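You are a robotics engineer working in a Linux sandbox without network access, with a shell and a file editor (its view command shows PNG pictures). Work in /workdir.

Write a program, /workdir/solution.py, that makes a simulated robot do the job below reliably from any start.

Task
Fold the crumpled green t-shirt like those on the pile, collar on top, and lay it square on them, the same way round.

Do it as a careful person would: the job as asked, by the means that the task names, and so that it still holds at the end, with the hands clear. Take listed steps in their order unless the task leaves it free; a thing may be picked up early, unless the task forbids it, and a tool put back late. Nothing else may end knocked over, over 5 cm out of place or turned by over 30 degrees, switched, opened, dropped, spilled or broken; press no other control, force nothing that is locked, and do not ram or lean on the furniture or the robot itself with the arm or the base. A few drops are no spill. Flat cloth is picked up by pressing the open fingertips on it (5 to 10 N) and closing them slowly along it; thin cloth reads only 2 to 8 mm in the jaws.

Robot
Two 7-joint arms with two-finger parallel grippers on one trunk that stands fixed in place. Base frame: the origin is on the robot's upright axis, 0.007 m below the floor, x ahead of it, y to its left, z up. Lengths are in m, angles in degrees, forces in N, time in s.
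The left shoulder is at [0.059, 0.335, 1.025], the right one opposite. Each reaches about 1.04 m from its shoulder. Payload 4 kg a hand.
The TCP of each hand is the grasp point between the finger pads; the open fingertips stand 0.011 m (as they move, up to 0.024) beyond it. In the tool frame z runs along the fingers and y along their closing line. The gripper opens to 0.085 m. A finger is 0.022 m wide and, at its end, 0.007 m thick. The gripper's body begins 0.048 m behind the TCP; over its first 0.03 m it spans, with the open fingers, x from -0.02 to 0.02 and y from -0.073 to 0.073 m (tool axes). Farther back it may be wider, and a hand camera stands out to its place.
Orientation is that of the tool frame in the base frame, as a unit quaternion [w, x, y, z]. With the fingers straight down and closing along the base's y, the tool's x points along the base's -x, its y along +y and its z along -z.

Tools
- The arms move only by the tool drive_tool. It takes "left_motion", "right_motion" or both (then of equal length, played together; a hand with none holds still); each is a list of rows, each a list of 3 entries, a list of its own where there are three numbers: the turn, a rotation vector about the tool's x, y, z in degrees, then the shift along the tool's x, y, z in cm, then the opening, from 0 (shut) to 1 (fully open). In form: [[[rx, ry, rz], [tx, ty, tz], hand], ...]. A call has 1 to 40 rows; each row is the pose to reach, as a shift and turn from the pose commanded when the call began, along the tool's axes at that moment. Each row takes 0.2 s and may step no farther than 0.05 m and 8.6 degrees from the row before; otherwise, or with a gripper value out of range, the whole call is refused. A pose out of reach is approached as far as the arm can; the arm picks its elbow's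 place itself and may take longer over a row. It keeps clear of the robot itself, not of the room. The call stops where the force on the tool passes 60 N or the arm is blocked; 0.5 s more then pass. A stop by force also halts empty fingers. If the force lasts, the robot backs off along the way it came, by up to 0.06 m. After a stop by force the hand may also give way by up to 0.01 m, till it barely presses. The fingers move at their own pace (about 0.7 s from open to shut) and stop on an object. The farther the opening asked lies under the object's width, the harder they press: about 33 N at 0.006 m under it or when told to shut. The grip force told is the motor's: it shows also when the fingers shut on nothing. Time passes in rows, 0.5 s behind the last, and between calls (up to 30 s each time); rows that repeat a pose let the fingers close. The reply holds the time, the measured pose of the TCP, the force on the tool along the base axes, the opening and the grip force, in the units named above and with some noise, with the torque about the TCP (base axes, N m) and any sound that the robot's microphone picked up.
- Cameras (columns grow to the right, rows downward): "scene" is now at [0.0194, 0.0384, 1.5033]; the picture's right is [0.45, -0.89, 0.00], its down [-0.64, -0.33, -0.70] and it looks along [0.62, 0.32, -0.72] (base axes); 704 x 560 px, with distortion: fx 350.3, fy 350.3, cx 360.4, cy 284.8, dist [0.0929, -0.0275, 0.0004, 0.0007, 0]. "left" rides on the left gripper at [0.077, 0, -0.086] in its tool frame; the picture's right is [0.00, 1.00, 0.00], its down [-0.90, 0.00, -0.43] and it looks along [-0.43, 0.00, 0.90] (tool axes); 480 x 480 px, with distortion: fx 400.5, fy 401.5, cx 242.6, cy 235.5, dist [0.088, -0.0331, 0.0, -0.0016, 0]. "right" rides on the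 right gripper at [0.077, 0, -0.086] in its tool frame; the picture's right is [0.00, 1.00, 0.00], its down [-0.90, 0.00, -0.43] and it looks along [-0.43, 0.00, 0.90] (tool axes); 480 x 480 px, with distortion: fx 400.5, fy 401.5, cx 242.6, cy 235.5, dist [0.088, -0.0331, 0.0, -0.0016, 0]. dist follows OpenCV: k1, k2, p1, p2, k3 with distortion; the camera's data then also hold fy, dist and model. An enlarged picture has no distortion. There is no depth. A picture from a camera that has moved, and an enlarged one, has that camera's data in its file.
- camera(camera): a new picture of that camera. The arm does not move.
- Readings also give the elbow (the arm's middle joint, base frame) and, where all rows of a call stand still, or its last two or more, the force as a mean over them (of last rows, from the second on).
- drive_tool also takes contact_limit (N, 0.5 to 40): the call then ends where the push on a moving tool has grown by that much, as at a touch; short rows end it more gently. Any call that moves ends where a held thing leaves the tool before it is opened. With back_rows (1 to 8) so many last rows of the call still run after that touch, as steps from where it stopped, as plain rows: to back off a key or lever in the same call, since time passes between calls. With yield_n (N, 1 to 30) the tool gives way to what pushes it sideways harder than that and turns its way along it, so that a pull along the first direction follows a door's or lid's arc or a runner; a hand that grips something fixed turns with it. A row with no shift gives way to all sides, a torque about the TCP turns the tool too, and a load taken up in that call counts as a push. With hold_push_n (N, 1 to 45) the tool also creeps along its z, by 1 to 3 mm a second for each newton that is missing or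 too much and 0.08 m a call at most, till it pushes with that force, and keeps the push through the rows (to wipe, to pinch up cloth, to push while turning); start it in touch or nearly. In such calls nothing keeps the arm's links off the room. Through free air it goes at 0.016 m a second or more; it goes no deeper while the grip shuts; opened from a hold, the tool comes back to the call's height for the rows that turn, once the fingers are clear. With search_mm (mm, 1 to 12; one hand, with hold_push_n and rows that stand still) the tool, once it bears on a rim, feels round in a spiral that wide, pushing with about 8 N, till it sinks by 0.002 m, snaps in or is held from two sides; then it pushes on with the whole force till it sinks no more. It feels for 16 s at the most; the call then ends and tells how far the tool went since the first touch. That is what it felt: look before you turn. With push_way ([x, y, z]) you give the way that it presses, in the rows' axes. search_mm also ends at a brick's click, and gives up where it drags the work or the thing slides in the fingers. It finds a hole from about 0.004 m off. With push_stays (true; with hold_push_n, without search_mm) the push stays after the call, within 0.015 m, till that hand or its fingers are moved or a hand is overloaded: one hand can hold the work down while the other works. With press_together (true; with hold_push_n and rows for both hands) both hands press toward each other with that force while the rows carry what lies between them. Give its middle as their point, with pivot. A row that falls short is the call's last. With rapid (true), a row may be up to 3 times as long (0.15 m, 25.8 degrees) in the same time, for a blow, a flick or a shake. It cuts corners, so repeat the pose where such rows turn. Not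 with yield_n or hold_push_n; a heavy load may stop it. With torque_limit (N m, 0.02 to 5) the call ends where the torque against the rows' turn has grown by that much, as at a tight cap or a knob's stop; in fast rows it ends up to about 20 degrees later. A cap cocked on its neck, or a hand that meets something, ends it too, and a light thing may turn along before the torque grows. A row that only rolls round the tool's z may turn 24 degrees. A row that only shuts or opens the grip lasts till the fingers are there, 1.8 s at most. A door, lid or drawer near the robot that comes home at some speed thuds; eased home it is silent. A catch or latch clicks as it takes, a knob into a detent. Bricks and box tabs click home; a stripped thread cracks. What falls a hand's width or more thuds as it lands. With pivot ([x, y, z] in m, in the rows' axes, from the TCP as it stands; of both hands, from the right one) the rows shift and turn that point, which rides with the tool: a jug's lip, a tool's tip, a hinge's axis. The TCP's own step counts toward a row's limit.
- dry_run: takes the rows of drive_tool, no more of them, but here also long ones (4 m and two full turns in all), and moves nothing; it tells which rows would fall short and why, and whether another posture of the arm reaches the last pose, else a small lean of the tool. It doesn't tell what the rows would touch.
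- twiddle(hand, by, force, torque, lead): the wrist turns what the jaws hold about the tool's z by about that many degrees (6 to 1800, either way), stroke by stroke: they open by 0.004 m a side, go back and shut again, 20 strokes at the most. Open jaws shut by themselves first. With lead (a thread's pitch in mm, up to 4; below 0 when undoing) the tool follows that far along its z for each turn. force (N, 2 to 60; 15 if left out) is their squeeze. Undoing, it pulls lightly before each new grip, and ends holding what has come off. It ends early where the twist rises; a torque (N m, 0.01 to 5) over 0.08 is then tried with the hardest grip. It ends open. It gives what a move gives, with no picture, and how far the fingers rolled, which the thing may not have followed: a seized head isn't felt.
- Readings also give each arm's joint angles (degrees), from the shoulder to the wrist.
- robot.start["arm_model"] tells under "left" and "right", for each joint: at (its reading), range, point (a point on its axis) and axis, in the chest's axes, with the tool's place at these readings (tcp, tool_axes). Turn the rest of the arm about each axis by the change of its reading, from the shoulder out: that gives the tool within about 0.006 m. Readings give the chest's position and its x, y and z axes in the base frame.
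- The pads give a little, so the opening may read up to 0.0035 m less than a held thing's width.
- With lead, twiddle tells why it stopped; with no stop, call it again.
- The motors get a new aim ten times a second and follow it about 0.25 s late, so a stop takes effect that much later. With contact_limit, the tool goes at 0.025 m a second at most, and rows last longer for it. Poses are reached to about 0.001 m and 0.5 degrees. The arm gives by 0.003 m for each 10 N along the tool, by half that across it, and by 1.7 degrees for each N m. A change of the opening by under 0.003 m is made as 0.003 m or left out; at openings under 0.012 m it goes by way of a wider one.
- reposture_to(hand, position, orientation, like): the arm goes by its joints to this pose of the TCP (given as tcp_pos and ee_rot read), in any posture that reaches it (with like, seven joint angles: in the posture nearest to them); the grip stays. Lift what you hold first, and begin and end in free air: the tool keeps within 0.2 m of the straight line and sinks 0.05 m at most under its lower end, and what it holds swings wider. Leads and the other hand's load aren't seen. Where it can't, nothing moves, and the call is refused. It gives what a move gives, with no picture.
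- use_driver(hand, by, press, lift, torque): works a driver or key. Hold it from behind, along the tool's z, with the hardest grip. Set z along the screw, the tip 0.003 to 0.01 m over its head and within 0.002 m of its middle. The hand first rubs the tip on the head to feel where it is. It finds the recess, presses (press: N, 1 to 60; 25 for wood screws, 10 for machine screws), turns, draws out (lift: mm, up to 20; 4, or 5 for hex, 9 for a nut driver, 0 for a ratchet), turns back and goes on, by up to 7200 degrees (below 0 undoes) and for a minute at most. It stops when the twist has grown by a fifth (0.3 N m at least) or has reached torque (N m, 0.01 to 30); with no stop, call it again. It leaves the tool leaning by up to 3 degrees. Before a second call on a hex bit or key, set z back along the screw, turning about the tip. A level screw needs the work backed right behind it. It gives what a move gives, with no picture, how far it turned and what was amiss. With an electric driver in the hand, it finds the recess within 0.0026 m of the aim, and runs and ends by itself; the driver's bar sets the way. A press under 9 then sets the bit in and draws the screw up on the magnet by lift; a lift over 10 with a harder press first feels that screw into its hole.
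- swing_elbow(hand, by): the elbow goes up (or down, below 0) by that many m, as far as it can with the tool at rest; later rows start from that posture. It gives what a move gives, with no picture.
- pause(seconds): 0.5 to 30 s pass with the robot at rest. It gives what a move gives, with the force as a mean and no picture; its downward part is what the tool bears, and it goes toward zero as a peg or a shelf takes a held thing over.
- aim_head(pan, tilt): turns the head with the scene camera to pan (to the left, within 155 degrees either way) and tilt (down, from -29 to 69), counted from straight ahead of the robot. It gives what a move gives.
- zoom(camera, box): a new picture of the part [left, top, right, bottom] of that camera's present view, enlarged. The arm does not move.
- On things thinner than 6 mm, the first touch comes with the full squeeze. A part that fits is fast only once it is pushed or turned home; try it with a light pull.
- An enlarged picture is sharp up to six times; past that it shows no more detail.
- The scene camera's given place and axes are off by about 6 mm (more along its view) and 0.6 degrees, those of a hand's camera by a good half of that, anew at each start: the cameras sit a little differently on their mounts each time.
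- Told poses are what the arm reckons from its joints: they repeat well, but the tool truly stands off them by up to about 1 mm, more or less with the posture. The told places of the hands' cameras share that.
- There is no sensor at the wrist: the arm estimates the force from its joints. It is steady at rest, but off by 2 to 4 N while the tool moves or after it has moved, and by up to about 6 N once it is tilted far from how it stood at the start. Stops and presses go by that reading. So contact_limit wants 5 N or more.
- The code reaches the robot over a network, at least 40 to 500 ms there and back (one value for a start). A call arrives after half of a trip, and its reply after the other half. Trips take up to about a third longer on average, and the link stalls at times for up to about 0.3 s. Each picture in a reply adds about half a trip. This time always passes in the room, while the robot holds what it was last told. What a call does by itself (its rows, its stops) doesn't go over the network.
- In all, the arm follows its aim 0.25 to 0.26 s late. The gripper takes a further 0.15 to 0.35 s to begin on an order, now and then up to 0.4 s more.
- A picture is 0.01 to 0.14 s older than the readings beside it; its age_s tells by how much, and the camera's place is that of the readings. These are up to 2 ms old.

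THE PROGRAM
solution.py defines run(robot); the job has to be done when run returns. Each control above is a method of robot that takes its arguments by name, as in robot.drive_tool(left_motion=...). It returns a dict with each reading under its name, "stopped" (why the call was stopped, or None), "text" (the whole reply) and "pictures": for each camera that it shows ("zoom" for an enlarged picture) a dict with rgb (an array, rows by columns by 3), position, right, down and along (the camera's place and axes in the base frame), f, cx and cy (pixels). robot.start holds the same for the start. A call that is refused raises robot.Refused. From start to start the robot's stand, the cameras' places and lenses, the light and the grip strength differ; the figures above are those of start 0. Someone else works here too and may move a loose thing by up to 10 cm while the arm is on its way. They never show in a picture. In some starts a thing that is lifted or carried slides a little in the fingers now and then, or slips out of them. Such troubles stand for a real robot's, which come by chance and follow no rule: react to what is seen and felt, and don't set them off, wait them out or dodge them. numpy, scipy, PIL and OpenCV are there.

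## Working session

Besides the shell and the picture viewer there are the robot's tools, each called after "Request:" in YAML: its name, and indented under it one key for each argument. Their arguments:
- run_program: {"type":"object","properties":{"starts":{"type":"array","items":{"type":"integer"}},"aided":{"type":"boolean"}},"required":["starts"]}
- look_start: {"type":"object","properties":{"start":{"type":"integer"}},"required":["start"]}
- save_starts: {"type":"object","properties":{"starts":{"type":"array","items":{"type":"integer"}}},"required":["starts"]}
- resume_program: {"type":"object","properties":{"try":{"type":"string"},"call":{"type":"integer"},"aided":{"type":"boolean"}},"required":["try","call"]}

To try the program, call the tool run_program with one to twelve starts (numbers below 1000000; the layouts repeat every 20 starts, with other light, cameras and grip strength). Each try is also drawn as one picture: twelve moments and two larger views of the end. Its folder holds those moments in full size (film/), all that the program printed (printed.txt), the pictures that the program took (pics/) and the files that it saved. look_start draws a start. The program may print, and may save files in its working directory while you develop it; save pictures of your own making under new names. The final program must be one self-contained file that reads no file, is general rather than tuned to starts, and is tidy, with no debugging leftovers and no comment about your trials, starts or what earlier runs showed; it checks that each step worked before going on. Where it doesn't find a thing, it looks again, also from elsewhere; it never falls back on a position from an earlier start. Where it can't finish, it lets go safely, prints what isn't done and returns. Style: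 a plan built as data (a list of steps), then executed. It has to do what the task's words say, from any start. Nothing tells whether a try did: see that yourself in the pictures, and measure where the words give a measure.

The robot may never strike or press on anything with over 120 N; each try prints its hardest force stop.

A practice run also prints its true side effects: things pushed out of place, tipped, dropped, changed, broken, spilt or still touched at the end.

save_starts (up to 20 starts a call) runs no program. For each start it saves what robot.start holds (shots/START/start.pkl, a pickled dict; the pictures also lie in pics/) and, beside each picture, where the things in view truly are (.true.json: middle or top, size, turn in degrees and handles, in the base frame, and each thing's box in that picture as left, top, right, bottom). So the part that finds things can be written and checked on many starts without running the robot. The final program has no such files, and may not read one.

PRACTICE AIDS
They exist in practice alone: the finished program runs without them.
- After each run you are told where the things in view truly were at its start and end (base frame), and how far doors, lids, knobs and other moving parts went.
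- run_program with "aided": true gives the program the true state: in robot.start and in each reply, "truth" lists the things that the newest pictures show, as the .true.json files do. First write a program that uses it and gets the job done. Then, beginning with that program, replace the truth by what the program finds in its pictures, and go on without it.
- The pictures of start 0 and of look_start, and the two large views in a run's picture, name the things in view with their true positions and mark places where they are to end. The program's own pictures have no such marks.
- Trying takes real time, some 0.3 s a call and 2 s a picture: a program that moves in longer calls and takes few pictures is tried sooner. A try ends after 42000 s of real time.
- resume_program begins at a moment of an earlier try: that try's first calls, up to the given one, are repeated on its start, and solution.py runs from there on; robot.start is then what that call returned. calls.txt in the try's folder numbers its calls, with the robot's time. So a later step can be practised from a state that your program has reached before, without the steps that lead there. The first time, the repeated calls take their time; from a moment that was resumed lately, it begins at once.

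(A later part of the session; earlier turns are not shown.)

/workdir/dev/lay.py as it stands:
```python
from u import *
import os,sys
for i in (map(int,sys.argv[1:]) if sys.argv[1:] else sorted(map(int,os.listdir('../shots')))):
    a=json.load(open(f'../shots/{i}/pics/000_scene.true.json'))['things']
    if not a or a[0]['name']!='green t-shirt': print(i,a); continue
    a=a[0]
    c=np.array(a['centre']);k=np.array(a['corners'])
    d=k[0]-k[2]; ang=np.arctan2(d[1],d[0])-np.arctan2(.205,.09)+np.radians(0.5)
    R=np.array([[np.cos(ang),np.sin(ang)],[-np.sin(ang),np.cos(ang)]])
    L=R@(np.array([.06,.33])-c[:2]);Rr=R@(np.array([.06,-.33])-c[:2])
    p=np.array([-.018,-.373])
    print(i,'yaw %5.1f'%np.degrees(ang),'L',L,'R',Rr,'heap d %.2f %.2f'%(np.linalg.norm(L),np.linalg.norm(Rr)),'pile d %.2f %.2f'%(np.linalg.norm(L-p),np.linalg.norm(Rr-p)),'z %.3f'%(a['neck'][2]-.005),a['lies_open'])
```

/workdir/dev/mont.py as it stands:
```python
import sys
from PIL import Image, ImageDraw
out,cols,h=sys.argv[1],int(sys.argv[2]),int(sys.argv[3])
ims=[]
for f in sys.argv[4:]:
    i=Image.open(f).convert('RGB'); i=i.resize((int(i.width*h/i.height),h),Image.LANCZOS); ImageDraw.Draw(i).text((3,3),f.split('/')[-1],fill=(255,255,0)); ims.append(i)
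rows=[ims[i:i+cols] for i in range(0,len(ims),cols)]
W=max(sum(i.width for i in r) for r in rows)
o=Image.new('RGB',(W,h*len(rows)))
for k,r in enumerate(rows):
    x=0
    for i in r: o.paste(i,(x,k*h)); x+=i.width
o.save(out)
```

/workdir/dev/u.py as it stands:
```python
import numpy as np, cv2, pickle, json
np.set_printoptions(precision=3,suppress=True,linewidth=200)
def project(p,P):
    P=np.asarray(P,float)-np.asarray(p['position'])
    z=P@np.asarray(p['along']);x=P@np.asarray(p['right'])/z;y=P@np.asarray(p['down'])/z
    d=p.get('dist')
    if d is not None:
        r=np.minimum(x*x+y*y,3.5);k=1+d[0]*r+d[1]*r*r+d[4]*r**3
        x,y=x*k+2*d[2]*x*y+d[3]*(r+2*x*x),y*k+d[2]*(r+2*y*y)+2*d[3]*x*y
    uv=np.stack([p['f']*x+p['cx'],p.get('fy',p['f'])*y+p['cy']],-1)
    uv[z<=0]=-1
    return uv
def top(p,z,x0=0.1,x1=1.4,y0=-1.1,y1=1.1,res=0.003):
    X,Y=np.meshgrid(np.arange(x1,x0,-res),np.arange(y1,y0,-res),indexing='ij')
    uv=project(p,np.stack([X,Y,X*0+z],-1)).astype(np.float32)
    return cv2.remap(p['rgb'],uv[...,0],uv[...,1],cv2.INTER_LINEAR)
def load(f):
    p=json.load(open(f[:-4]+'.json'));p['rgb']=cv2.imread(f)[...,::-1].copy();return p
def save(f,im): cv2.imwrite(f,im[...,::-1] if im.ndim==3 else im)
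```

Request:
run_program:
  starts: [14,19,0,5]
  aided: true

```text
start 14: the program ran to its end; ended at 82 s after 26 calls; force stops 0; side effects: none; picture: runs/005_start14/film.png
truly, at the start (base frame, m): green t-shirt middle [0.707, -0.069, 0.779], its own corners (two of the hem, then the upper outer ends) [[0.672, -0.058, 0.751], [0.681, 0.001, 0.751], [0.663, -0.037, 0.772], [0.742, -0.068, 0.751]], the middle of its top edge [0.74, -0.005, 0.752], 21% lying open; folded green t-shirt middle [0.692, -0.442, 0.781], turned -88.0 degrees; folded green t-shirt middle [0.702, -0.45, 0.759], turned -91.0 degrees
truly, at the end (base frame, m): green t-shirt middle [0.571, -0.039, 0.753], its own corners (two of the hem, then the upper outer ends) [[0.473, -0.137, 0.718], [0.482, -0.212, 0.753], [0.487, 0.076, 0.663], [0.693, 0.123, 0.75]], the middle of its top edge [0.609, 0.122, 0.76], 43% lying open; folded green t-shirt middle [0.692, -0.442, 0.781], turned -88.0 degrees; folded green t-shirt middle [0.702, -0.45, 0.759], turned -91.0 degrees
 'own_corners': [[0.593, 0.016, 1.23], [0.639, -0.014, 1.446], [0.591, -0.009, 1.144], [0.65, -0.098, 1.011]], 'lies_open': 0.12, 'neck': [0.676, 0.065, 1.067]}
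dist [0.242 0.024 0.325 0.463]
#18 drive_tool real 13.7 sim 2.6 stop=None
#19 camera real 1.4 sim 0.0 stop=None
   truth {'name': 'green t-shirt', 'centre': [0.653, -0.01, 1.223], 'corners': [[0.617, 0.052, 1.131], [0.62, -0.119, 1.2], [0.636, -0.124, 1.188], [0.717, 0.068, 1.053]], 'top_z': 1.488, 'own_corners': [[0.592, 0.016, 1.23], [0.639, -0.014, 1.446], [0.59, -0.009, 1.144], [0.649, -0.097, 1.011]], 'lies_open': 0.12, 'neck': [0.677, 0.066, 1.067]}
#20 drive_tool real 25.1 sim 4.2 stop=None
    left [0.605 0.01  1.229] w 0.0051 F [1.4, 1.5, 0.1] g 12.8 [25.8, 6.5, -4.8, 103.9, -18.5, -0.6, 18.8]
    right [ 0.628 -0.019  1.466] w 0.0026 F [0.9, 0.0, -3.1] g 34.2 [42.2, 18.9, 30.6, 33.3, -19.3, 70.0, 6.1]
#21 drive_tool real 18.7 sim 1.9 stop=None
    left [0.703 0.116 1.295] w 0.0051 F [-0.8, -14.0, -1.5] g 33.8 [29.7, 13.2, 15.8, 74.1, -10.3, 33.7, 8.1]
    right [ 0.705 -0.154  1.296] w 0.0026 F [0.4, 16.1, -0.3] g 34.0 [37.7, 12.2, 30.5, 76.5, -18.6, 33.6, 13.4]
#22 zoom real 2.7 sim 0.0 stop=None
   truth {'name': 'green t-shirt', 'centre': [0.735, 0.046, 1.19], 'corners': [[0.755, 0.17, 1.059], [0.69, 0.142, 1.187], [0.707, -0.173, 1.298], [0.728, -0.166, 1.291]], 'top_z': 1.315, 'own_corners': [[0.701, 0.116, 1.299], [0.717, -0.15, 1.276], [0.685, 0.102, 1.21], [0.71, 0.12, 0.962]], 'lies_open': 0.15, 'neck': [0.733, 0.147, 1.099]}
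#23 drive_tool real 99.0 sim 9.4 stop=None
    left [0.471 0.121 0.801] w 0.0058 F [1.8, -26.2, 2.0] g 33.8 [-17.1, 76.9, -70.6, 144.6, 144.4, 81.6, -113.4]
    right [ 0.491 -0.172  0.828] w 0.0026 F [0.8, 26.5, -2.7] g 34.6 [-20.0, 57.2, -57.6, 145.1, -32.1, -64.2, 51.0]
#24 drive_tool real 11.7 sim 1.3 stop=None
    left [0.471 0.135 0.799] w 0.0218 F [0.5, 0.9, -0.6] g 0.1 [-19.9, 92.5, -86.0, 144.9, 139.4, 97.1, -97.7]
    right [ 0.493 -0.188  0.826] w 0.0211 F [0.9, -0.4, -2.2] g 0.1 [-23.8, 62.4, -64.4, 145.1, -37.4, -70.2, 58.5]
#25 drive_tool real 7.9 sim 1.6 stop=None
#26 zoom real 1.4 sim 0.0 stop=None
   truth {'name': 'green t-shirt', 'centre': [0.571, -0.039, 0.753], 'corners': [[0.651, 0.137, 0.753], [0.475, -0.215, 0.768], [0.526, -0.27, 0.769], [0.744, 0.075, 0.759]], 'top_z': 0.797, 'own_corners': [[0.474, -0.137, 0.718], [0.482, -0.212, 0.752], [0.488, 0.076, 0.663], [0.693, 0.123, 0.75]], 'lies_open': 0.43, 'neck': [0.609, 0.122, 0.76]}

start 19: the program crashed; ended at 39 s after 15 calls; force stops 0; side effects: ts shirt is still touched; picture: runs/005_start19/film.png
truly, at the start (base frame, m): green t-shirt middle [0.759, 0.028, 0.778], its own corners (two of the hem, then the upper outer ends) [[0.723, 0.036, 0.75], [0.728, 0.095, 0.75], [0.712, 0.056, 0.771], [0.793, 0.03, 0.75]], the middle of its top edge [0.787, 0.094, 0.751], 21% lying open
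truly, at the end (base frame, m): green t-shirt middle [0.624, 0.146, 0.893], its own corners (two of the hem, then the upper outer ends) [[0.633, 0.085, 0.867], [0.623, 0.123, 1.109], [0.559, 0.133, 0.829], [0.707, 0.149, 0.75]], the middle of its top edge [0.579, 0.225, 0.751], 13% lying open
n_corners': [[0.738, 0.05, 1.2], [0.697, 0.081, 1.133], [0.68, 0.112, 1.172], [0.763, 0.048, 1.298]], 'lies_open': 0.13, 'neck': [0.71, 0.097, 1.325]}
#10 drive_tool real 13.3 sim 2.3 stop=None
    left [0.678 0.072 1.466] w 0.0044 F [-0.4, 0.9, -2.8] g 25.0 [13.7, 22.4, -22.4, 29.8, 15.2, 67.3, -4.2]
    right [0.697 0.08  1.148] w 0.002 F [-5.5, -0.9, 1.6] g 38.2 [41.1, 26.7, 12.6, 91.5, 29.8, -9.1, -33.8]
#11 drive_tool real 19.7 sim 2.4 stop=stopped in row 10 (left hand): the arm was blocked (hand on the other arm); the commanded pose is now the measured one
#12 zoom real 1.1 sim 0.0 stop=None
   truth {'name': 'green t-shirt', 'centre': [0.651, 0.142, 1.048], 'corners': [[0.652, 0.255, 0.895], [0.557, 0.134, 0.982], [0.654, 0.079, 1.163], [0.748, 0.118, 1.008]], 'top_z': 1.3, 'own_corners': [[0.642, 0.104, 1.027], [0.651, 0.117, 1.262], [0.577, 0.194, 1.012], [0.689, 0.107, 0.835]], 'lies_open': 0.13, 'neck': [0.637, 0.248, 0.903]}
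dist [0.249 0.018 0.287 0.443]
#13 drive_tool real 13.5 sim 2.0 stop=stopped in row 5 (right hand): the arm was blocked (hand on the other arm); the commanded pose is now the measured one
#14 camera real 1.1 sim 0.0 stop=None
   truth {'name': 'green t-shirt', 'centre': [0.624, 0.146, 0.894], 'corners': [[0.687, 0.209, 0.839], [0.567, 0.21, 0.763], [0.59, 0.063, 0.827], [0.719, 0.145, 0.867]], 'top_z': 1.148, 'own_corners': [[0.645, 0.087, 0.869], [0.622, 0.123, 1.11], [0.56, 0.125, 0.828], [0.707, 0.149, 0.75]], 'lies_open': 0.13, 'neck': [0.58, 0.226, 0.75]}
Traceback (most recent call last):
  File "solution.py", line 128, in run
    g.play({o: [(q - z * d, R, w) for d, w in [(.11, 1), (.07, 1), (.04, 1), (.02, .8), (.008, .4), (.004, 0), (.002, 0), (0, 0)]]}); g.show()
    ~~~~~~^^^^^^^^^^^^^^^^^^^^^^^^^^^^^^^^^^^^^^^^^^^^^^^^^^^^^^^^^^^^^^^^^^^^^^^^^^^^^^^^^^^^^^^^^^^^^^^^^^^^^^^^^^^^^^^^^^^^^^^^^^
  File "solution.py", line 51, in play
    r = s.call("drive_tool", **a, **k)
  File "solution.py", line 27, in call
    r = getattr(s.robot, name)(**k); s.n += 1
Refused: row 1 steps farther than a row can; nothing moved

start 0: the program crashed; ended at 45 s after 15 calls; force stops 0; side effects: ts shirt is still touched; picture: runs/005_start0/film.png
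truly, at the start (base frame, m): green t-shirt middle [0.694, 0.309, 0.777], its own corners (two of the hem, then the upper outer ends) [[0.662, 0.291, 0.749], [0.626, 0.337, 0.749], [0.641, 0.298, 0.77], [0.717, 0.335, 0.749]], the middle of its top edge [0.67, 0.377, 0.75], 21% lying open
truly, at the end (base frame, m): green t-shirt middle [0.66, 0.304, 1.034], its own corners (two of the hem, then the upper outer ends) [[0.622, 0.359, 1.016], [0.651, 0.317, 1.265], [0.648, 0.352, 0.99], [0.605, 0.317, 0.801]], the middle of its top edge [0.731, 0.296, 0.888], 12% lying open
': [[0.549, 0.321, 1.226], [0.592, 0.205, 1.248], [0.69, 0.234, 1.371], [0.691, 0.335, 1.349]], 'top_z': 1.472, 'own_corners': [[0.697, 0.292, 1.209], [0.655, 0.312, 1.125], [0.594, 0.289, 1.165], [0.702, 0.298, 1.313]], 'lies_open': 0.12, 'neck': [0.634, 0.32, 1.329]}
#10 drive_tool real 14.4 sim 2.6 stop=None
    left [0.607 0.283 1.464] w 0.005 F [2.5, -0.4, 0.6] g 3.6 [-7.7, 3.3, -13.7, 52.8, 1.2, 64.2, -0.3]
    right [0.654 0.309 1.139] w 0.0025 F [0.8, 2.0, -0.4] g 32.7 [42.2, 42.5, -9.9, 65.0, 63.0, 5.4, -57.3]
#11 drive_tool real 21.8 sim 2.6 stop=stopped in row 10 (left hand): the arm was blocked (hand on the other arm); the commanded pose is now the measured one
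#12 zoom real 2.4 sim 0.0 stop=None
   truth {'name': 'green t-shirt', 'centre': [0.67, 0.308, 1.04], 'corners': [[0.627, 0.421, 1.048], [0.603, 0.309, 0.961], [0.682, 0.206, 0.857], [0.775, 0.31, 0.904]], 'top_z': 1.298, 'own_corners': [[0.617, 0.418, 1.045], [0.655, 0.313, 1.265], [0.648, 0.406, 1.011], [0.698, 0.255, 0.844]], 'lies_open': 0.18, 'neck': [0.776, 0.301, 0.901]}
dist [0.271 0.026 0.295 0.447]
#13 drive_tool real 35.5 sim 5.4 stop=None
#14 camera real 2.0 sim 0.0 stop=None
   truth {'name': 'green t-shirt', 'centre': [0.66, 0.304, 1.034], 'corners': [[0.592, 0.292, 0.819], [0.645, 0.218, 0.855], [0.732, 0.3, 0.892], [0.693, 0.374, 0.943]], 'top_z': 1.296, 'own_corners': [[0.625, 0.361, 1.016], [0.651, 0.317, 1.265], [0.651, 0.351, 0.99], [0.607, 0.321, 0.801]], 'lies_open': 0.12, 'neck': [0.73, 0.291, 0.888]}
Traceback (most recent call last):
  File "solution.py", line 128, in run
    g.play({o: [(q - z * d, R, w) for d, w in [(.11, 1), (.07, 1), (.04, 1), (.02, .8), (.008, .4), (.004, 0), (.002, 0), (0, 0)]]}); g.show()
    ~~~~~~^^^^^^^^^^^^^^^^^^^^^^^^^^^^^^^^^^^^^^^^^^^^^^^^^^^^^^^^^^^^^^^^^^^^^^^^^^^^^^^^^^^^^^^^^^^^^^^^^^^^^^^^^^^^^^^^^^^^^^^^^^
  File "solution.py", line 51, in play
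    r = s.call("drive_tool", **a, **k)
  File "solution.py", line 27, in call
    r = getattr(s.robot, name)(**k); s.n += 1
Refused: row 1 steps farther than a row can; nothing moved

start 5: the program ran to its end; ended at 80 s after 26 calls; force stops 0; side effects: ts shirt on the floor; picture: runs/005_start5/film.png
truly, at the start (base frame, m): green t-shirt middle [0.711, -0.272, 0.763], its own corners (two of the hem, then the upper outer ends) [[0.676, -0.261, 0.734], [0.685, -0.203, 0.735], [0.667, -0.24, 0.756], [0.746, -0.272, 0.735]], the middle of its top edge [0.744, -0.208, 0.736], 21% lying open
truly, at the end (base frame, m): green t-shirt middle [0.461, 0.147, 0.009], its own corners (two of the hem, then the upper outer ends) [[0.523, -0.04, -0.005], [0.535, 0.079, -0.005], [0.423, 0.254, 0.017], [0.403, 0.14, 0.038]], the middle of its top edge [0.352, 0.211, 0.001], 33% lying open; egg rest middle [0.569, 0.64, 0.738], turned -90.0 degrees; juice bottle middle [0.645, 0.571, 0.781], turned -90.0 degrees
 [[0.708, -0.084, 1.171], [0.658, -0.062, 1.432], [0.618, -0.05, 1.13], [0.644, -0.114, 0.962]], 'lies_open': 0.11, 'neck': [0.647, -0.003, 1.034]}
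dist [0.291 0.035 0.322 0.491]
#18 drive_tool real 12.6 sim 3.4 stop=None
#19 camera real 1.9 sim 0.0 stop=None
   truth {'name': 'green t-shirt', 'centre': [0.657, -0.076, 1.186], 'corners': [[0.665, 0.024, 1.033], [0.603, -0.132, 1.12], [0.627, -0.171, 1.146], [0.705, -0.004, 1.047]], 'top_z': 1.461, 'own_corners': [[0.708, -0.085, 1.171], [0.658, -0.062, 1.432], [0.618, -0.05, 1.13], [0.643, -0.114, 0.962]], 'lies_open': 0.11, 'neck': [0.648, -0.002, 1.034]}
#20 drive_tool real 20.3 sim 3.8 stop=None
    left [ 0.695 -0.081  1.175] w 0.0255 F [-0.2, -0.9, 2.3] g 1.5 [35.7, 24.9, 4.3, 88.8, 21.5, -4.2, -22.7]
    right [ 0.631 -0.072  1.451] w 0.0017 F [-0.9, -2.6, -0.2] g 37.8 [-9.9, 27.4, -87.8, 42.7, -118.5, -74.4, 158.5]
#21 drive_tool real 25.1 sim 2.3 stop=None
    left [0.707 0.071 1.281] w 0.0056 F [0.7, -8.0, 0.0] g 26.2 [5.7, 17.4, -23.2, 72.3, 16.5, 32.2, -11.1]
    right [ 0.709 -0.215  1.281] w 0.0017 F [-0.5, 5.7, 2.2] g 38.1 [-39.9, 31.6, -87.4, 78.4, -112.1, -48.7, 137.1]
#22 zoom real 6.2 sim 0.0 stop=None
   truth {'name': 'green t-shirt', 'centre': [0.728, 0.014, 1.224], 'corners': [[0.766, 0.1, 1.077], [0.628, 0.096, 1.15], [0.733, -0.223, 1.28], [0.773, -0.183, 1.251]], 'top_z': 1.315, 'own_corners': [[0.739, -0.035, 1.065], [0.738, -0.199, 1.276], [0.696, 0.065, 1.236], [0.774, 0.061, 1.062]], 'lies_open': 0.18, 'neck': [0.631, 0.074, 1.166]}
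#23 drive_tool real 76.5 sim 6.4 stop=None
    left [0.498 0.073 0.811] w 0.0056 F [1.9, -9.0, 1.3] g 25.1 [40.5, 42.0, 13.8, 137.9, 9.1, -46.1, -12.8]
    right [ 0.505 -0.223  0.818] w 0.0017 F [-0.9, 7.5, 2.1] g 37.6 [-32.6, 87.1, -85.7, 145.1, -42.7, -92.9, 80.0]
#24 drive_tool real 16.6 sim 1.5 stop=None
    left [0.48  0.079 0.81 ] w 0.0168 F [-0.2, -0.9, 2.3] g 0.0 [41.3, 42.3, 13.9, 141.3, 7.8, -49.8, -12.5]
    right [ 0.506 -0.229  0.817] w 0.0168 F [0.2, -2.5, -0.9] g 0.1 [-32.6, 86.8, -85.5, 144.8, -43.1, -93.4, 79.9]
#25 drive_tool real 17.6 sim 5.6 stop=None
#26 zoom real 1.0 sim 0.0 stop=None
   truth {'name': 'green t-shirt', 'centre': [0.461, 0.147, 0.009], 'corners': [[0.518, 0.25, 0.007], [0.317, 0.242, 0.002], [0.491, -0.03, 0.0], [0.566, -0.032, -0.003]], 'top_z': 0.046, 'own_corners': [[0.523, -0.04, -0.005], [0.535, 0.079, -0.005], [0.423, 0.254, 0.017], [0.403, 0.14, 0.038]], 'lies_open': 0.33, 'neck': [0.352, 0.211, 0.001]}
```

```bash
cd /workdir; ls -la --time-style=full-iso runs/*/printed.txt runs/*/solution.py
```

```text
-rw-r--r-- 1 agent agent 6511 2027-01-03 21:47:42.806666420 +0000 runs/003_start14/printed.txt
-rw-r--r-- 1 agent agent 5162 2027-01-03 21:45:44.052311985 +0000 runs/003_start14/solution.py
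-rw-r--r-- 1 agent agent 3921 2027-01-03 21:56:08.294301376 +0000 runs/005_start0/printed.txt
-rw-r--r-- 1 agent agent 7676 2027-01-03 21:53:15.416432159 +0000 runs/005_start0/solution.py
-rw-r--r-- 1 agent agent 5919 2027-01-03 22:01:21.498705558 +0000 runs/005_start14/printed.txt
-rw-r--r-- 1 agent agent 7676 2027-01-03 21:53:15.470082899 +0000 runs/005_start14/solution.py
-rw-r--r-- 1 agent agent 4046 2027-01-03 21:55:38.387943663 +0000 runs/005_start19/printed.txt
-rw-r--r-- 1 agent agent 7676 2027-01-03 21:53:15.301472937 +0000 runs/005_start19/solution.py
-rw-r--r-- 1 agent agent 5942 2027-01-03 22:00:58.262704447 +0000 runs/005_start5/printed.txt
-rw-r--r-- 1 agent agent 7676 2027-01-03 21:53:15.270853492 +0000 runs/005_start5/solution.py
```

```bash
cd /workdir; ls runs/005_start14/pics/*.png; python3 dev/mont.py pics/t.png 4 480 $(ls runs/005_start14/pics/*.png | grep -v 000_) $(ls runs/005_start5/pics/*.png | grep -v 000_| tail -n +3 | head -4); grep -E "^#|mode|dist|left \[|right \[" runs/005_start14/printed.txt | cut -c1-150
```

```text
runs/005_start14/pics/000_left.png
runs/005_start14/pics/000_right.png
runs/005_start14/pics/000_scene.png
runs/005_start14/pics/011_zoom.png
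runs/005_start14/pics/014_left.png
runs/005_start14/pics/018_zoom.png
runs/005_start14/pics/020_right.png
runs/005_start14/pics/025_zoom.png
runs/005_start14/pics/027_left.png
runs/005_start14/pics/031_zoom.png
runs/005_start14/pics/036_zoom.png
mode 1
#1 reposture_to real 4.4 sim 7.2 stop=None
#2 reposture_to real 4.6 sim 7.3 stop=None
#3 aim_head real 1.0 sim 1.5 stop=None
#4 drive_tool real 10.5 sim 5.4 stop=None
#5 drive_tool real 78.5 sim 8.1 stop=None
#6 drive_tool real 30.8 sim 3.8 stop=None
    left [0.35 0.62 1.15] w 0.0851 F [2.0, 1.0, -1.4] g 0.0 [-44.1, 13.5, 1.4, 71.8, -0.2, 95.0, 15.5]
    right [ 0.631 -0.02   1.462] w 0.0061 F [1.3, 0.0, -3.5] g 4.0 [17.6, 21.0, -25.3, 30.6, 15.7, 70.6, -4.4]
#7 zoom real 1.8 sim 0.0 stop=None
dist [0.085 0.126 0.391 0.373]
#8 drive_tool real 42.8 sim 6.4 stop=None
#9 camera real 1.9 sim 0.0 stop=None
#10 drive_tool real 27.8 sim 4.0 stop=None
    left [0.718 0.012 1.097] w 0.0019 F [-0.1, 2.8, -0.3] g 13.8 [44.9, 28.9, 27.7, 101.9, 26.5, -21.7, -35.0]
    right [ 0.631 -0.02   1.461] w 0.0061 F [0.1, -0.4, -3.7] g 4.2 [17.2, 20.4, -25.3, 32.1, 15.6, 69.4, -4.4]
#11 drive_tool real 29.2 sim 4.4 stop=None
#12 zoom real 1.7 sim 0.0 stop=None
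dist [0.322 0.476 0.424 0.011]
#13 drive_tool real 17.8 sim 4.0 stop=None
#14 camera real 1.4 sim 0.0 stop=None
#15 drive_tool real 12.9 sim 3.1 stop=None
    left [ 0.628 -0.019  1.467] w 0.0019 F [0.5, 1.0, -0.5] g 13.9 [15.9, 24.2, -43.2, 30.0, 31.3, 68.8, -9.0]
    right [ 0.581 -0.02   1.008] w 0.0038 F [-0.1, 0.2, -2.8] g 1.3 [-0.3, 33.9, -40.4, 128.8, -12.8, -49.2, 27.6]
#16 drive_tool real 34.6 sim 5.5 stop=None
#17 zoom real 1.9 sim 0.0 stop=None
dist [0.242 0.024 0.325 0.463]
#18 drive_tool real 13.7 sim 2.6 stop=None
#19 camera real 1.4 sim 0.0 stop=None
#20 drive_tool real 25.1 sim 4.2 stop=None
    left [0.605 0.01  1.229] w 0.0051 F [1.4, 1.5, 0.1] g 12.8 [25.8, 6.5, -4.8, 103.9, -18.5, -0.6, 18.8]
    right [ 0.628 -0.019  1.466] w 0.0026 F [0.9, 0.0, -3.1] g 34.2 [42.2, 18.9, 30.6, 33.3, -19.3, 70.0, 6.1]
#21 drive_tool real 18.7 sim 1.9 stop=None
    left [0.703 0.116 1.295] w 0.0051 F [-0.8, -14.0, -1.5] g 33.8 [29.7, 13.2, 15.8, 74.1, -10.3, 33.7, 8.1]
    right [ 0.705 -0.154  1.296] w 0.0026 F [0.4, 16.1, -0.3] g 34.0 [37.7, 12.2, 30.5, 76.5, -18.6, 33.6, 13.4]
#22 zoom real 2.7 sim 0.0 stop=None
#23 drive_tool real 99.0 sim 9.4 stop=None
    left [0.471 0.121 0.801] w 0.0058 F [1.8, -26.2, 2.0] g 33.8 [-17.1, 76.9, -70.6, 144.6, 144.4, 81.6, -113.4]
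    right [ 0.491 -0.172  0.828] w 0.0026 F [0.8, 26.5, -2.7] g 34.6 [-20.0, 57.2, -57.6, 145.1, -32.1, -64.2, 51.0]
#24 drive_tool real 11.7 sim 1.3 stop=None
    left [0.471 0.135 0.799] w 0.0218 F [0.5, 0.9, -0.6] g 0.1 [-19.9, 92.5, -86.0, 144.9, 139.4, 97.1, -97.7]
    right [ 0.493 -0.188  0.826] w 0.0211 F [0.9, -0.4, -2.2] g 0.1 [-23.8, 62.4, -64.4, 145.1, -37.4, -70.2, 58.5]
#25 drive_tool real 7.9 sim 1.6 stop=None
#26 zoom real 1.4 sim 0.0 stop=None
```

View /workdir/pics/t.png

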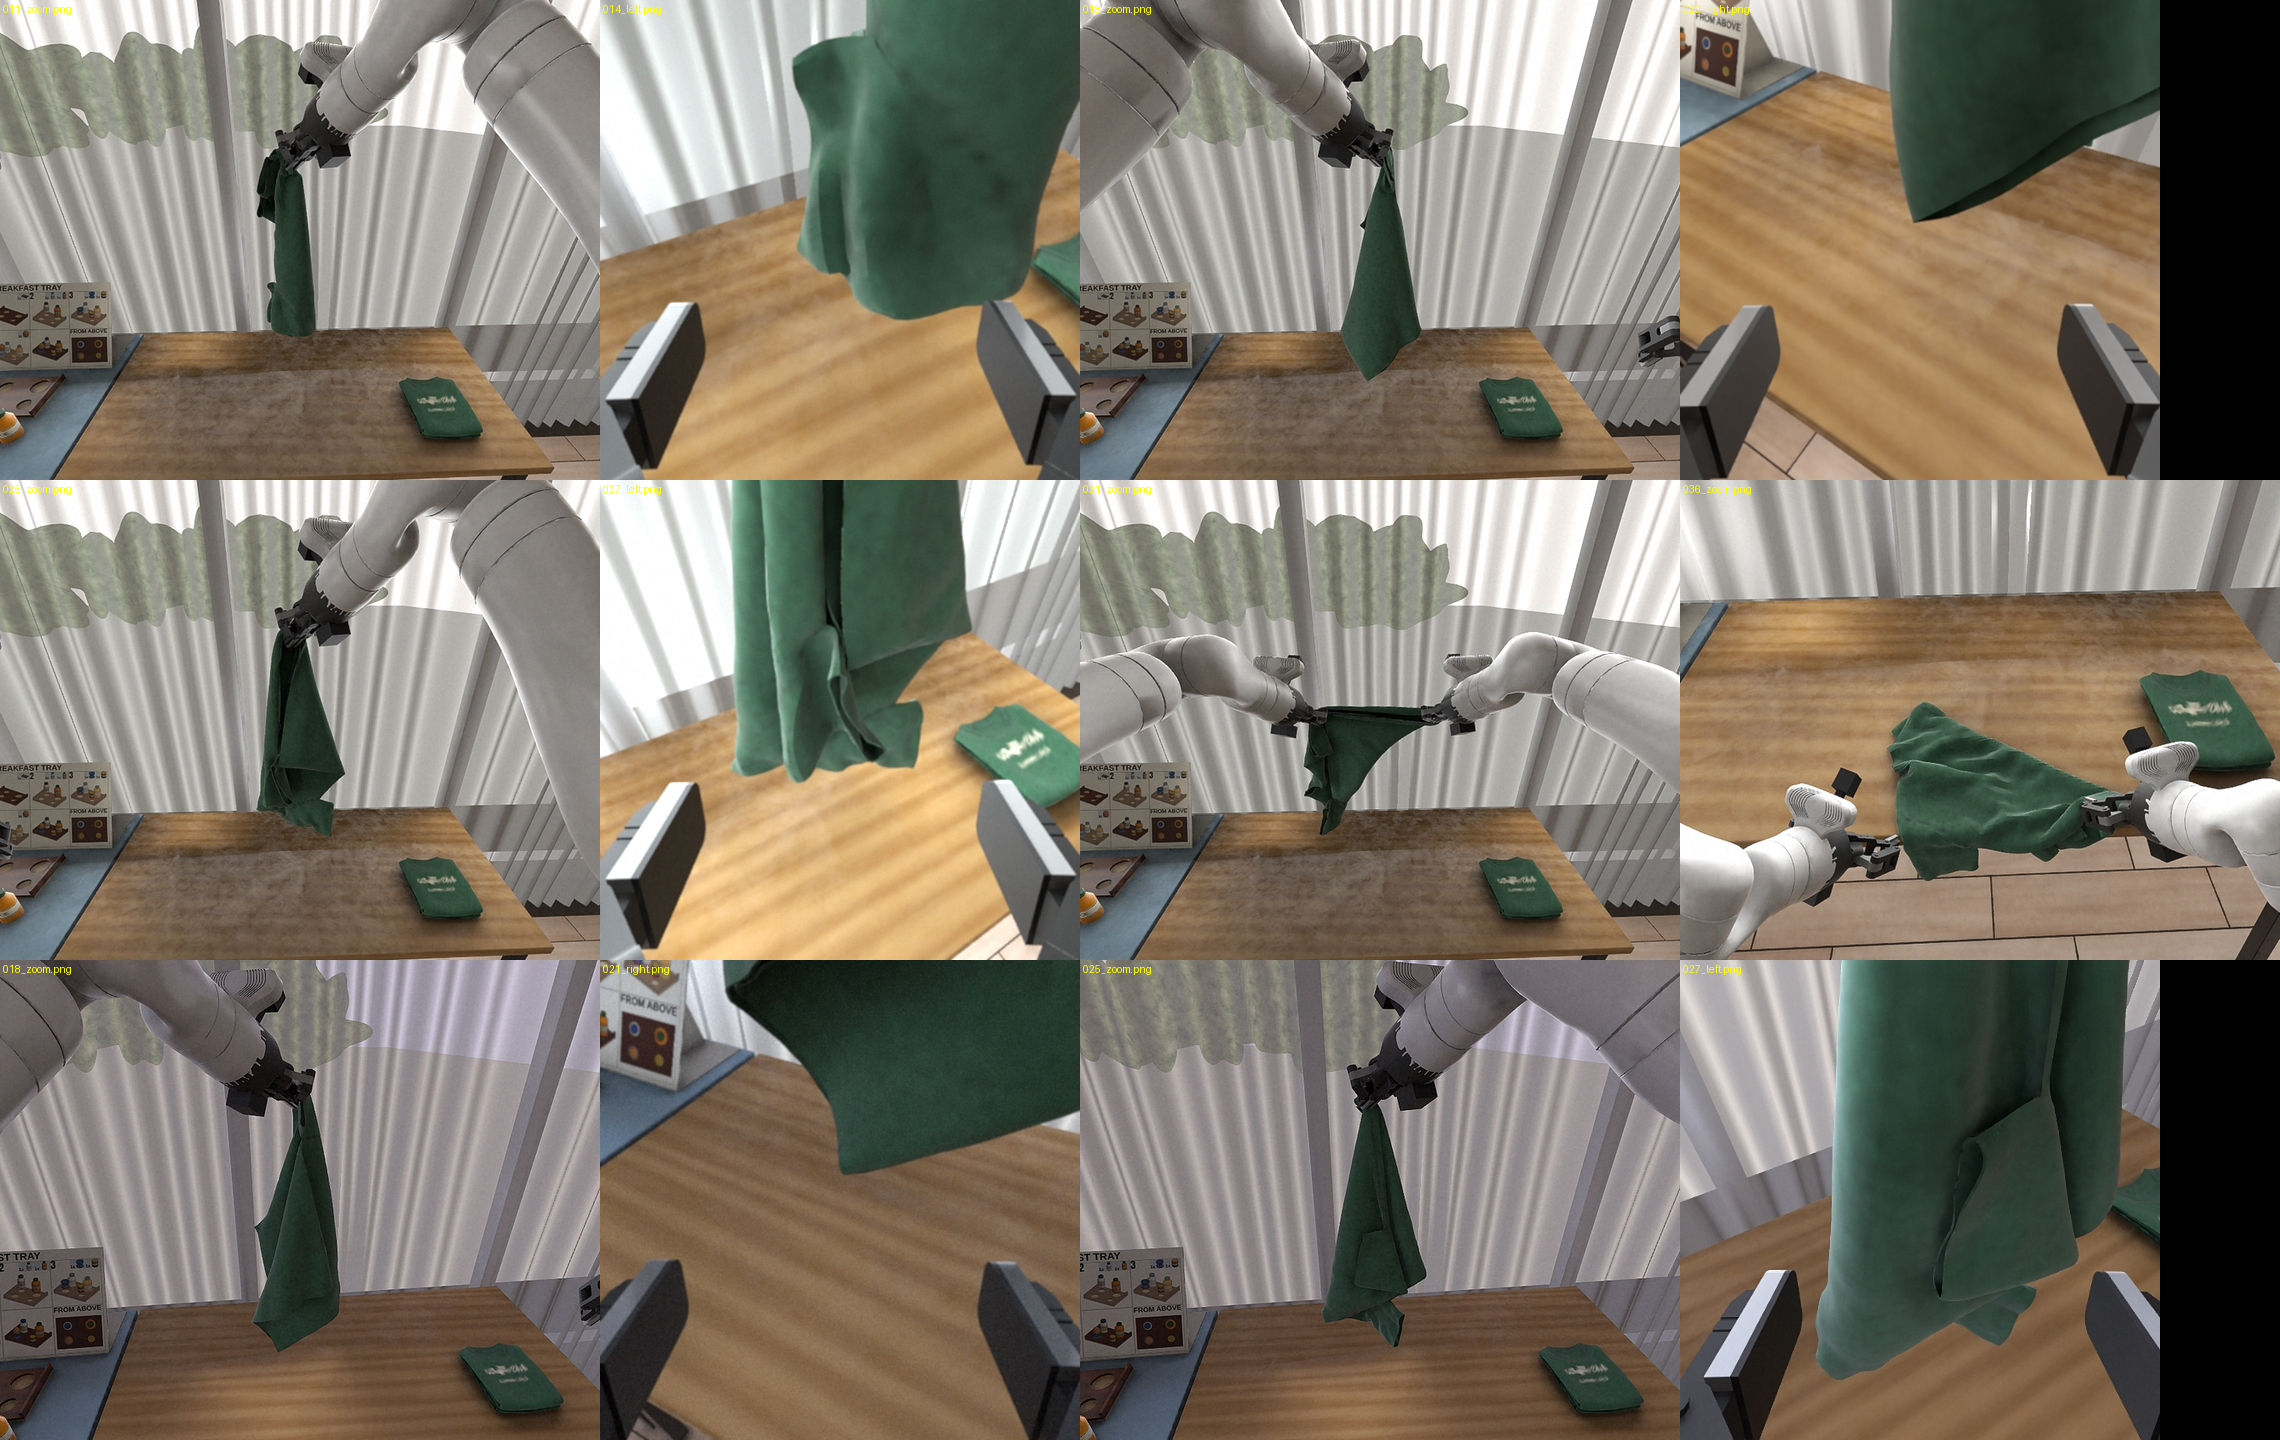

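```bash
cd /workdir/dev
cat > p1_base.py <<'E'
"""Spread a crumpled t-shirt, fold it to the size of the pile beside it and lay it on that pile."""

from collections import namedtuple

import cv2
import numpy as np
from scipy import ndimage, optimize
from scipy.spatial import cKDTree
from scipy.spatial.transform import Rotation

HANDS = ("left", "right")
OTHER = {"left": "right", "right": "left"}
SIDE = {"left": 1.0, "right": -1.0}
UP = np.array([0.0, 0.0, 1.0])


class Setback(Exception):
    """A step did not work; the job can be taken up again from what is then seen."""


class GiveUp(Exception):
    """The job cannot be finished."""


# ---------------------------------------------------------------- plane geometry

def norm(v):
    return np.linalg.norm(v, axis=-1)


def unit(v):
    v = np.asarray(v, float)
    return v / np.maximum(norm(v), 1e-9)[..., None]


def toward(degrees):
    a = np.radians(degrees)
    return np.stack([np.cos(a), np.sin(a)], -1)


def bearing(v):
    v = np.asarray(v, float)
    return np.degrees(np.arctan2(v[..., 1], v[..., 0]))


def wrap(degrees, period=360.0):
    return (degrees + period / 2) % period - period / 2


def turned(v, degrees):
    v, d = np.asarray(v, float), toward(degrees)
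    return np.stack([v[..., 0] * d[..., 0] - v[..., 1] * d[..., 1],
                     v[..., 0] * d[..., 1] + v[..., 1] * d[..., 0]], -1)


def at(xy, z):
    xy = np.asarray(xy, float)[..., :2]
    return np.concatenate([xy, np.broadcast_to(z, xy.shape[:-1])[..., None]], -1)


def resample(loop, step):
    """Evenly spaced points along a closed polygon."""
    closed = np.vstack([loop, loop[:1]])
    run = np.r_[0, np.cumsum(norm(np.diff(closed, axis=0)))]
    marks = np.linspace(0, run[-1], max(8, int(run[-1] / step)), endpoint=False)
    return np.column_stack([np.interp(marks, run, closed[:, k]) for k in (0, 1)])


def signed_area(loop):
    ahead = np.roll(loop, -1, 0)
    return 0.5 * float(np.sum(loop[:, 0] * ahead[:, 1] - loop[:, 1] * ahead[:, 0]))


def normals(loop, reach=1):
    """Outward normals of an anticlockwise loop."""
    return turned(unit(np.roll(loop, -reach, 0) - np.roll(loop, reach, 0)), -90.0)


class Rect(namedtuple("Rect", "centre angle half")):
    """A rectangle in the plane; its own x runs along `angle`."""

    def local(self, xy):
        return turned(np.asarray(xy)[..., :2] - self.centre, -self.angle)

    def world(self, xy):
        return self.centre + turned(xy, self.angle)

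    def depth(self, xy):
        """How far points lie inside (negative outside)."""
        over = np.abs(self.local(xy)) - self.half
        return -(norm(np.maximum(over, 0)) + np.minimum(over.max(-1), 0))

    def corners(self):
        return self.world(np.array([[1, 1], [-1, 1], [-1, -1], [1, -1]]) * self.half)


def bounding_rect(points):
    centre, size, angle = cv2.minAreaRect(np.float32(points))
    return Rect(np.array(centre), float(angle), np.array(size) / 2)


E
cat > p2_vision.py <<'E'
# ---------------------------------------------------------------- pictures

class View:
    """A picture with its camera; `fix` is a small turn and shift that corrects the told mount."""

    def __init__(self, picture, fix=np.zeros(6)):
        self.picture = picture
        self.rgb = np.asarray(picture["rgb"])
        axes = np.array([picture["right"], picture["down"], picture["along"]], float)
        self.axes = Rotation.from_rotvec(fix[:3]).apply(axes)
        self.eye = np.asarray(picture["position"], float) + fix[3:]
        self.focal = np.array([picture["f"], picture.get("fy", picture["f"])], float)
        self.middle = np.array([picture["cx"], picture["cy"]], float)
        self.dist = picture.get("dist")

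    def pixels(self, points):
        seen = (np.asarray(points, float) - self.eye) @ self.axes.T
        depth = np.maximum(seen[..., 2], 1e-3)
        x, y = seen[..., 0] / depth, seen[..., 1] / depth
        if self.dist is not None:
            k1, k2, p1, p2, k3 = self.dist
            r = np.minimum(x * x + y * y, 3.0)
            gain = 1 + r * (k1 + r * (k2 + r * k3))
            a, b = np.clip(x, -2, 2), np.clip(y, -2, 2)
            x = x * gain + 2 * p1 * a * b + p2 * (r + 2 * a * a)
            y = y * gain + 2 * p2 * a * b + p1 * (r + 2 * b * b)
        return np.stack([x, y], -1) * self.focal + self.middle

    def from_above(self, grid, z):
        """The picture as a map of the level plane at height z."""
        uv = np.clip(self.pixels(at(grid.points(), z)), -9, 9999).astype(np.float32)
        return cv2.remap(self.rgb, uv[..., 0], uv[..., 1], cv2.INTER_LINEAR)

    def relevel(self, xy, z_from, z_to):
        """Where points mapped at one height lie if they really are at another."""
        share = (self.eye[2] - np.asarray(z_to)) / (self.eye[2] - np.asarray(z_from))
        return self.eye[:2] + (xy - self.eye[:2]) * np.asarray(share)[..., None]


class Grid:
    """Square cells over a rectangle, with its x upward and its y to the left."""

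    def __init__(self, rect, cell):
        self.rect, self.cell = rect, cell
        self.shape = tuple(int(n) for n in 2 * rect.half / cell)

    def world(self, pixels):
        return self.rect.world(self.rect.half - np.asarray(pixels, float)[..., ::-1] * self.cell)

    def pixels(self, xy):
        return ((self.rect.half - self.rect.local(xy)) / self.cell)[..., ::-1]

    def points(self):
        return self.world(np.stack(np.indices(self.shape)[::-1], -1))

    def filled(self, *loops):
        mask = np.zeros(self.shape, np.uint8)
        for loop in loops:
            cv2.fillPoly(mask, [np.int32(np.round(self.pixels(loop) * 8))], 1, shift=3)
        return mask > 0

    def read(self, image, xy):
        uv = self.pixels(xy)
        return ndimage.map_coordinates(image, [uv[..., 1], uv[..., 0]], order=1, mode="nearest")

    def outline(self, mask, step=0.004):
        """The anticlockwise outline of the largest patch."""
        loops, _ = cv2.findContours(np.uint8(mask), cv2.RETR_EXTERNAL, cv2.CHAIN_APPROX_NONE)
        loop = self.world(max(loops, key=cv2.contourArea)[:, 0])
        loop = ndimage.gaussian_filter1d(loop, 1.2, axis=0, mode="wrap")
        loop = resample(loop if signed_area(loop) > 0 else loop[::-1], step)
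        return loop + normals(loop) * self.cell / 2


def disc(radius):
    return cv2.getStructuringElement(cv2.MORPH_ELLIPSE, (2 * int(radius) + 1,) * 2)


def morph(mask, operation, radius):
    return cv2.morphologyEx(np.uint8(mask), operation, disc(radius)) > 0


def patches(mask, least):
    """The connected parts of a mask with at least that many cells, largest first."""
    count, labels, stats, _ = cv2.connectedComponentsWithStats(np.uint8(mask), connectivity=4)
    order = sorted(range(1, count), key=lambda k: -stats[k, cv2.CC_STAT_AREA])
    return [labels == k for k in order if stats[k, cv2.CC_STAT_AREA] >= least]


def green_mask(rgb):
    r, g, b = np.moveaxis(cv2.GaussianBlur(np.float32(rgb), (0, 0), 0.8), -1, 0)
    mask = (g > 1.1 * r + 1) & (g > 1.03 * b)
    return morph(morph(mask, cv2.MORPH_OPEN, 1), cv2.MORPH_CLOSE, 2)


def wood_mask(rgb):
    r, g, b = np.moveaxis(cv2.GaussianBlur(np.float32(rgb), (0, 0), 1.0), -1, 0) + 1
    return (r > 1.08 * g) & (g > 1.33 * b) & (g > 35)


E
cat > t1.py <<'E'
exec(open('p1_base.py').read()+open('p2_vision.py').read())
import u,pickle,json
ims=[]
for i in list(range(20))+[27,36,47,103]:
    s=pickle.load(open(f'../shots/{i}/start.pkl','rb'))
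    v=View(s['pictures']['scene']); G=Grid(Rect(np.array([.75,0]),0.,np.array([.75,1.1])),0.005)
    im=v.from_above(G,0.74); o=im.copy(); o[wood_mask(im)]=(255,200,0); o[green_mask(im)]=(0,255,0)
    ims.append(cv2.resize(o,None,fx=.7,fy=.7,interpolation=cv2.INTER_AREA))
u.save('../pics/t.png',np.vstack([np.hstack(ims[k:k+6]) for k in range(0,24,6)]))
E
python3 t1.py
```

```text
(no output)
```

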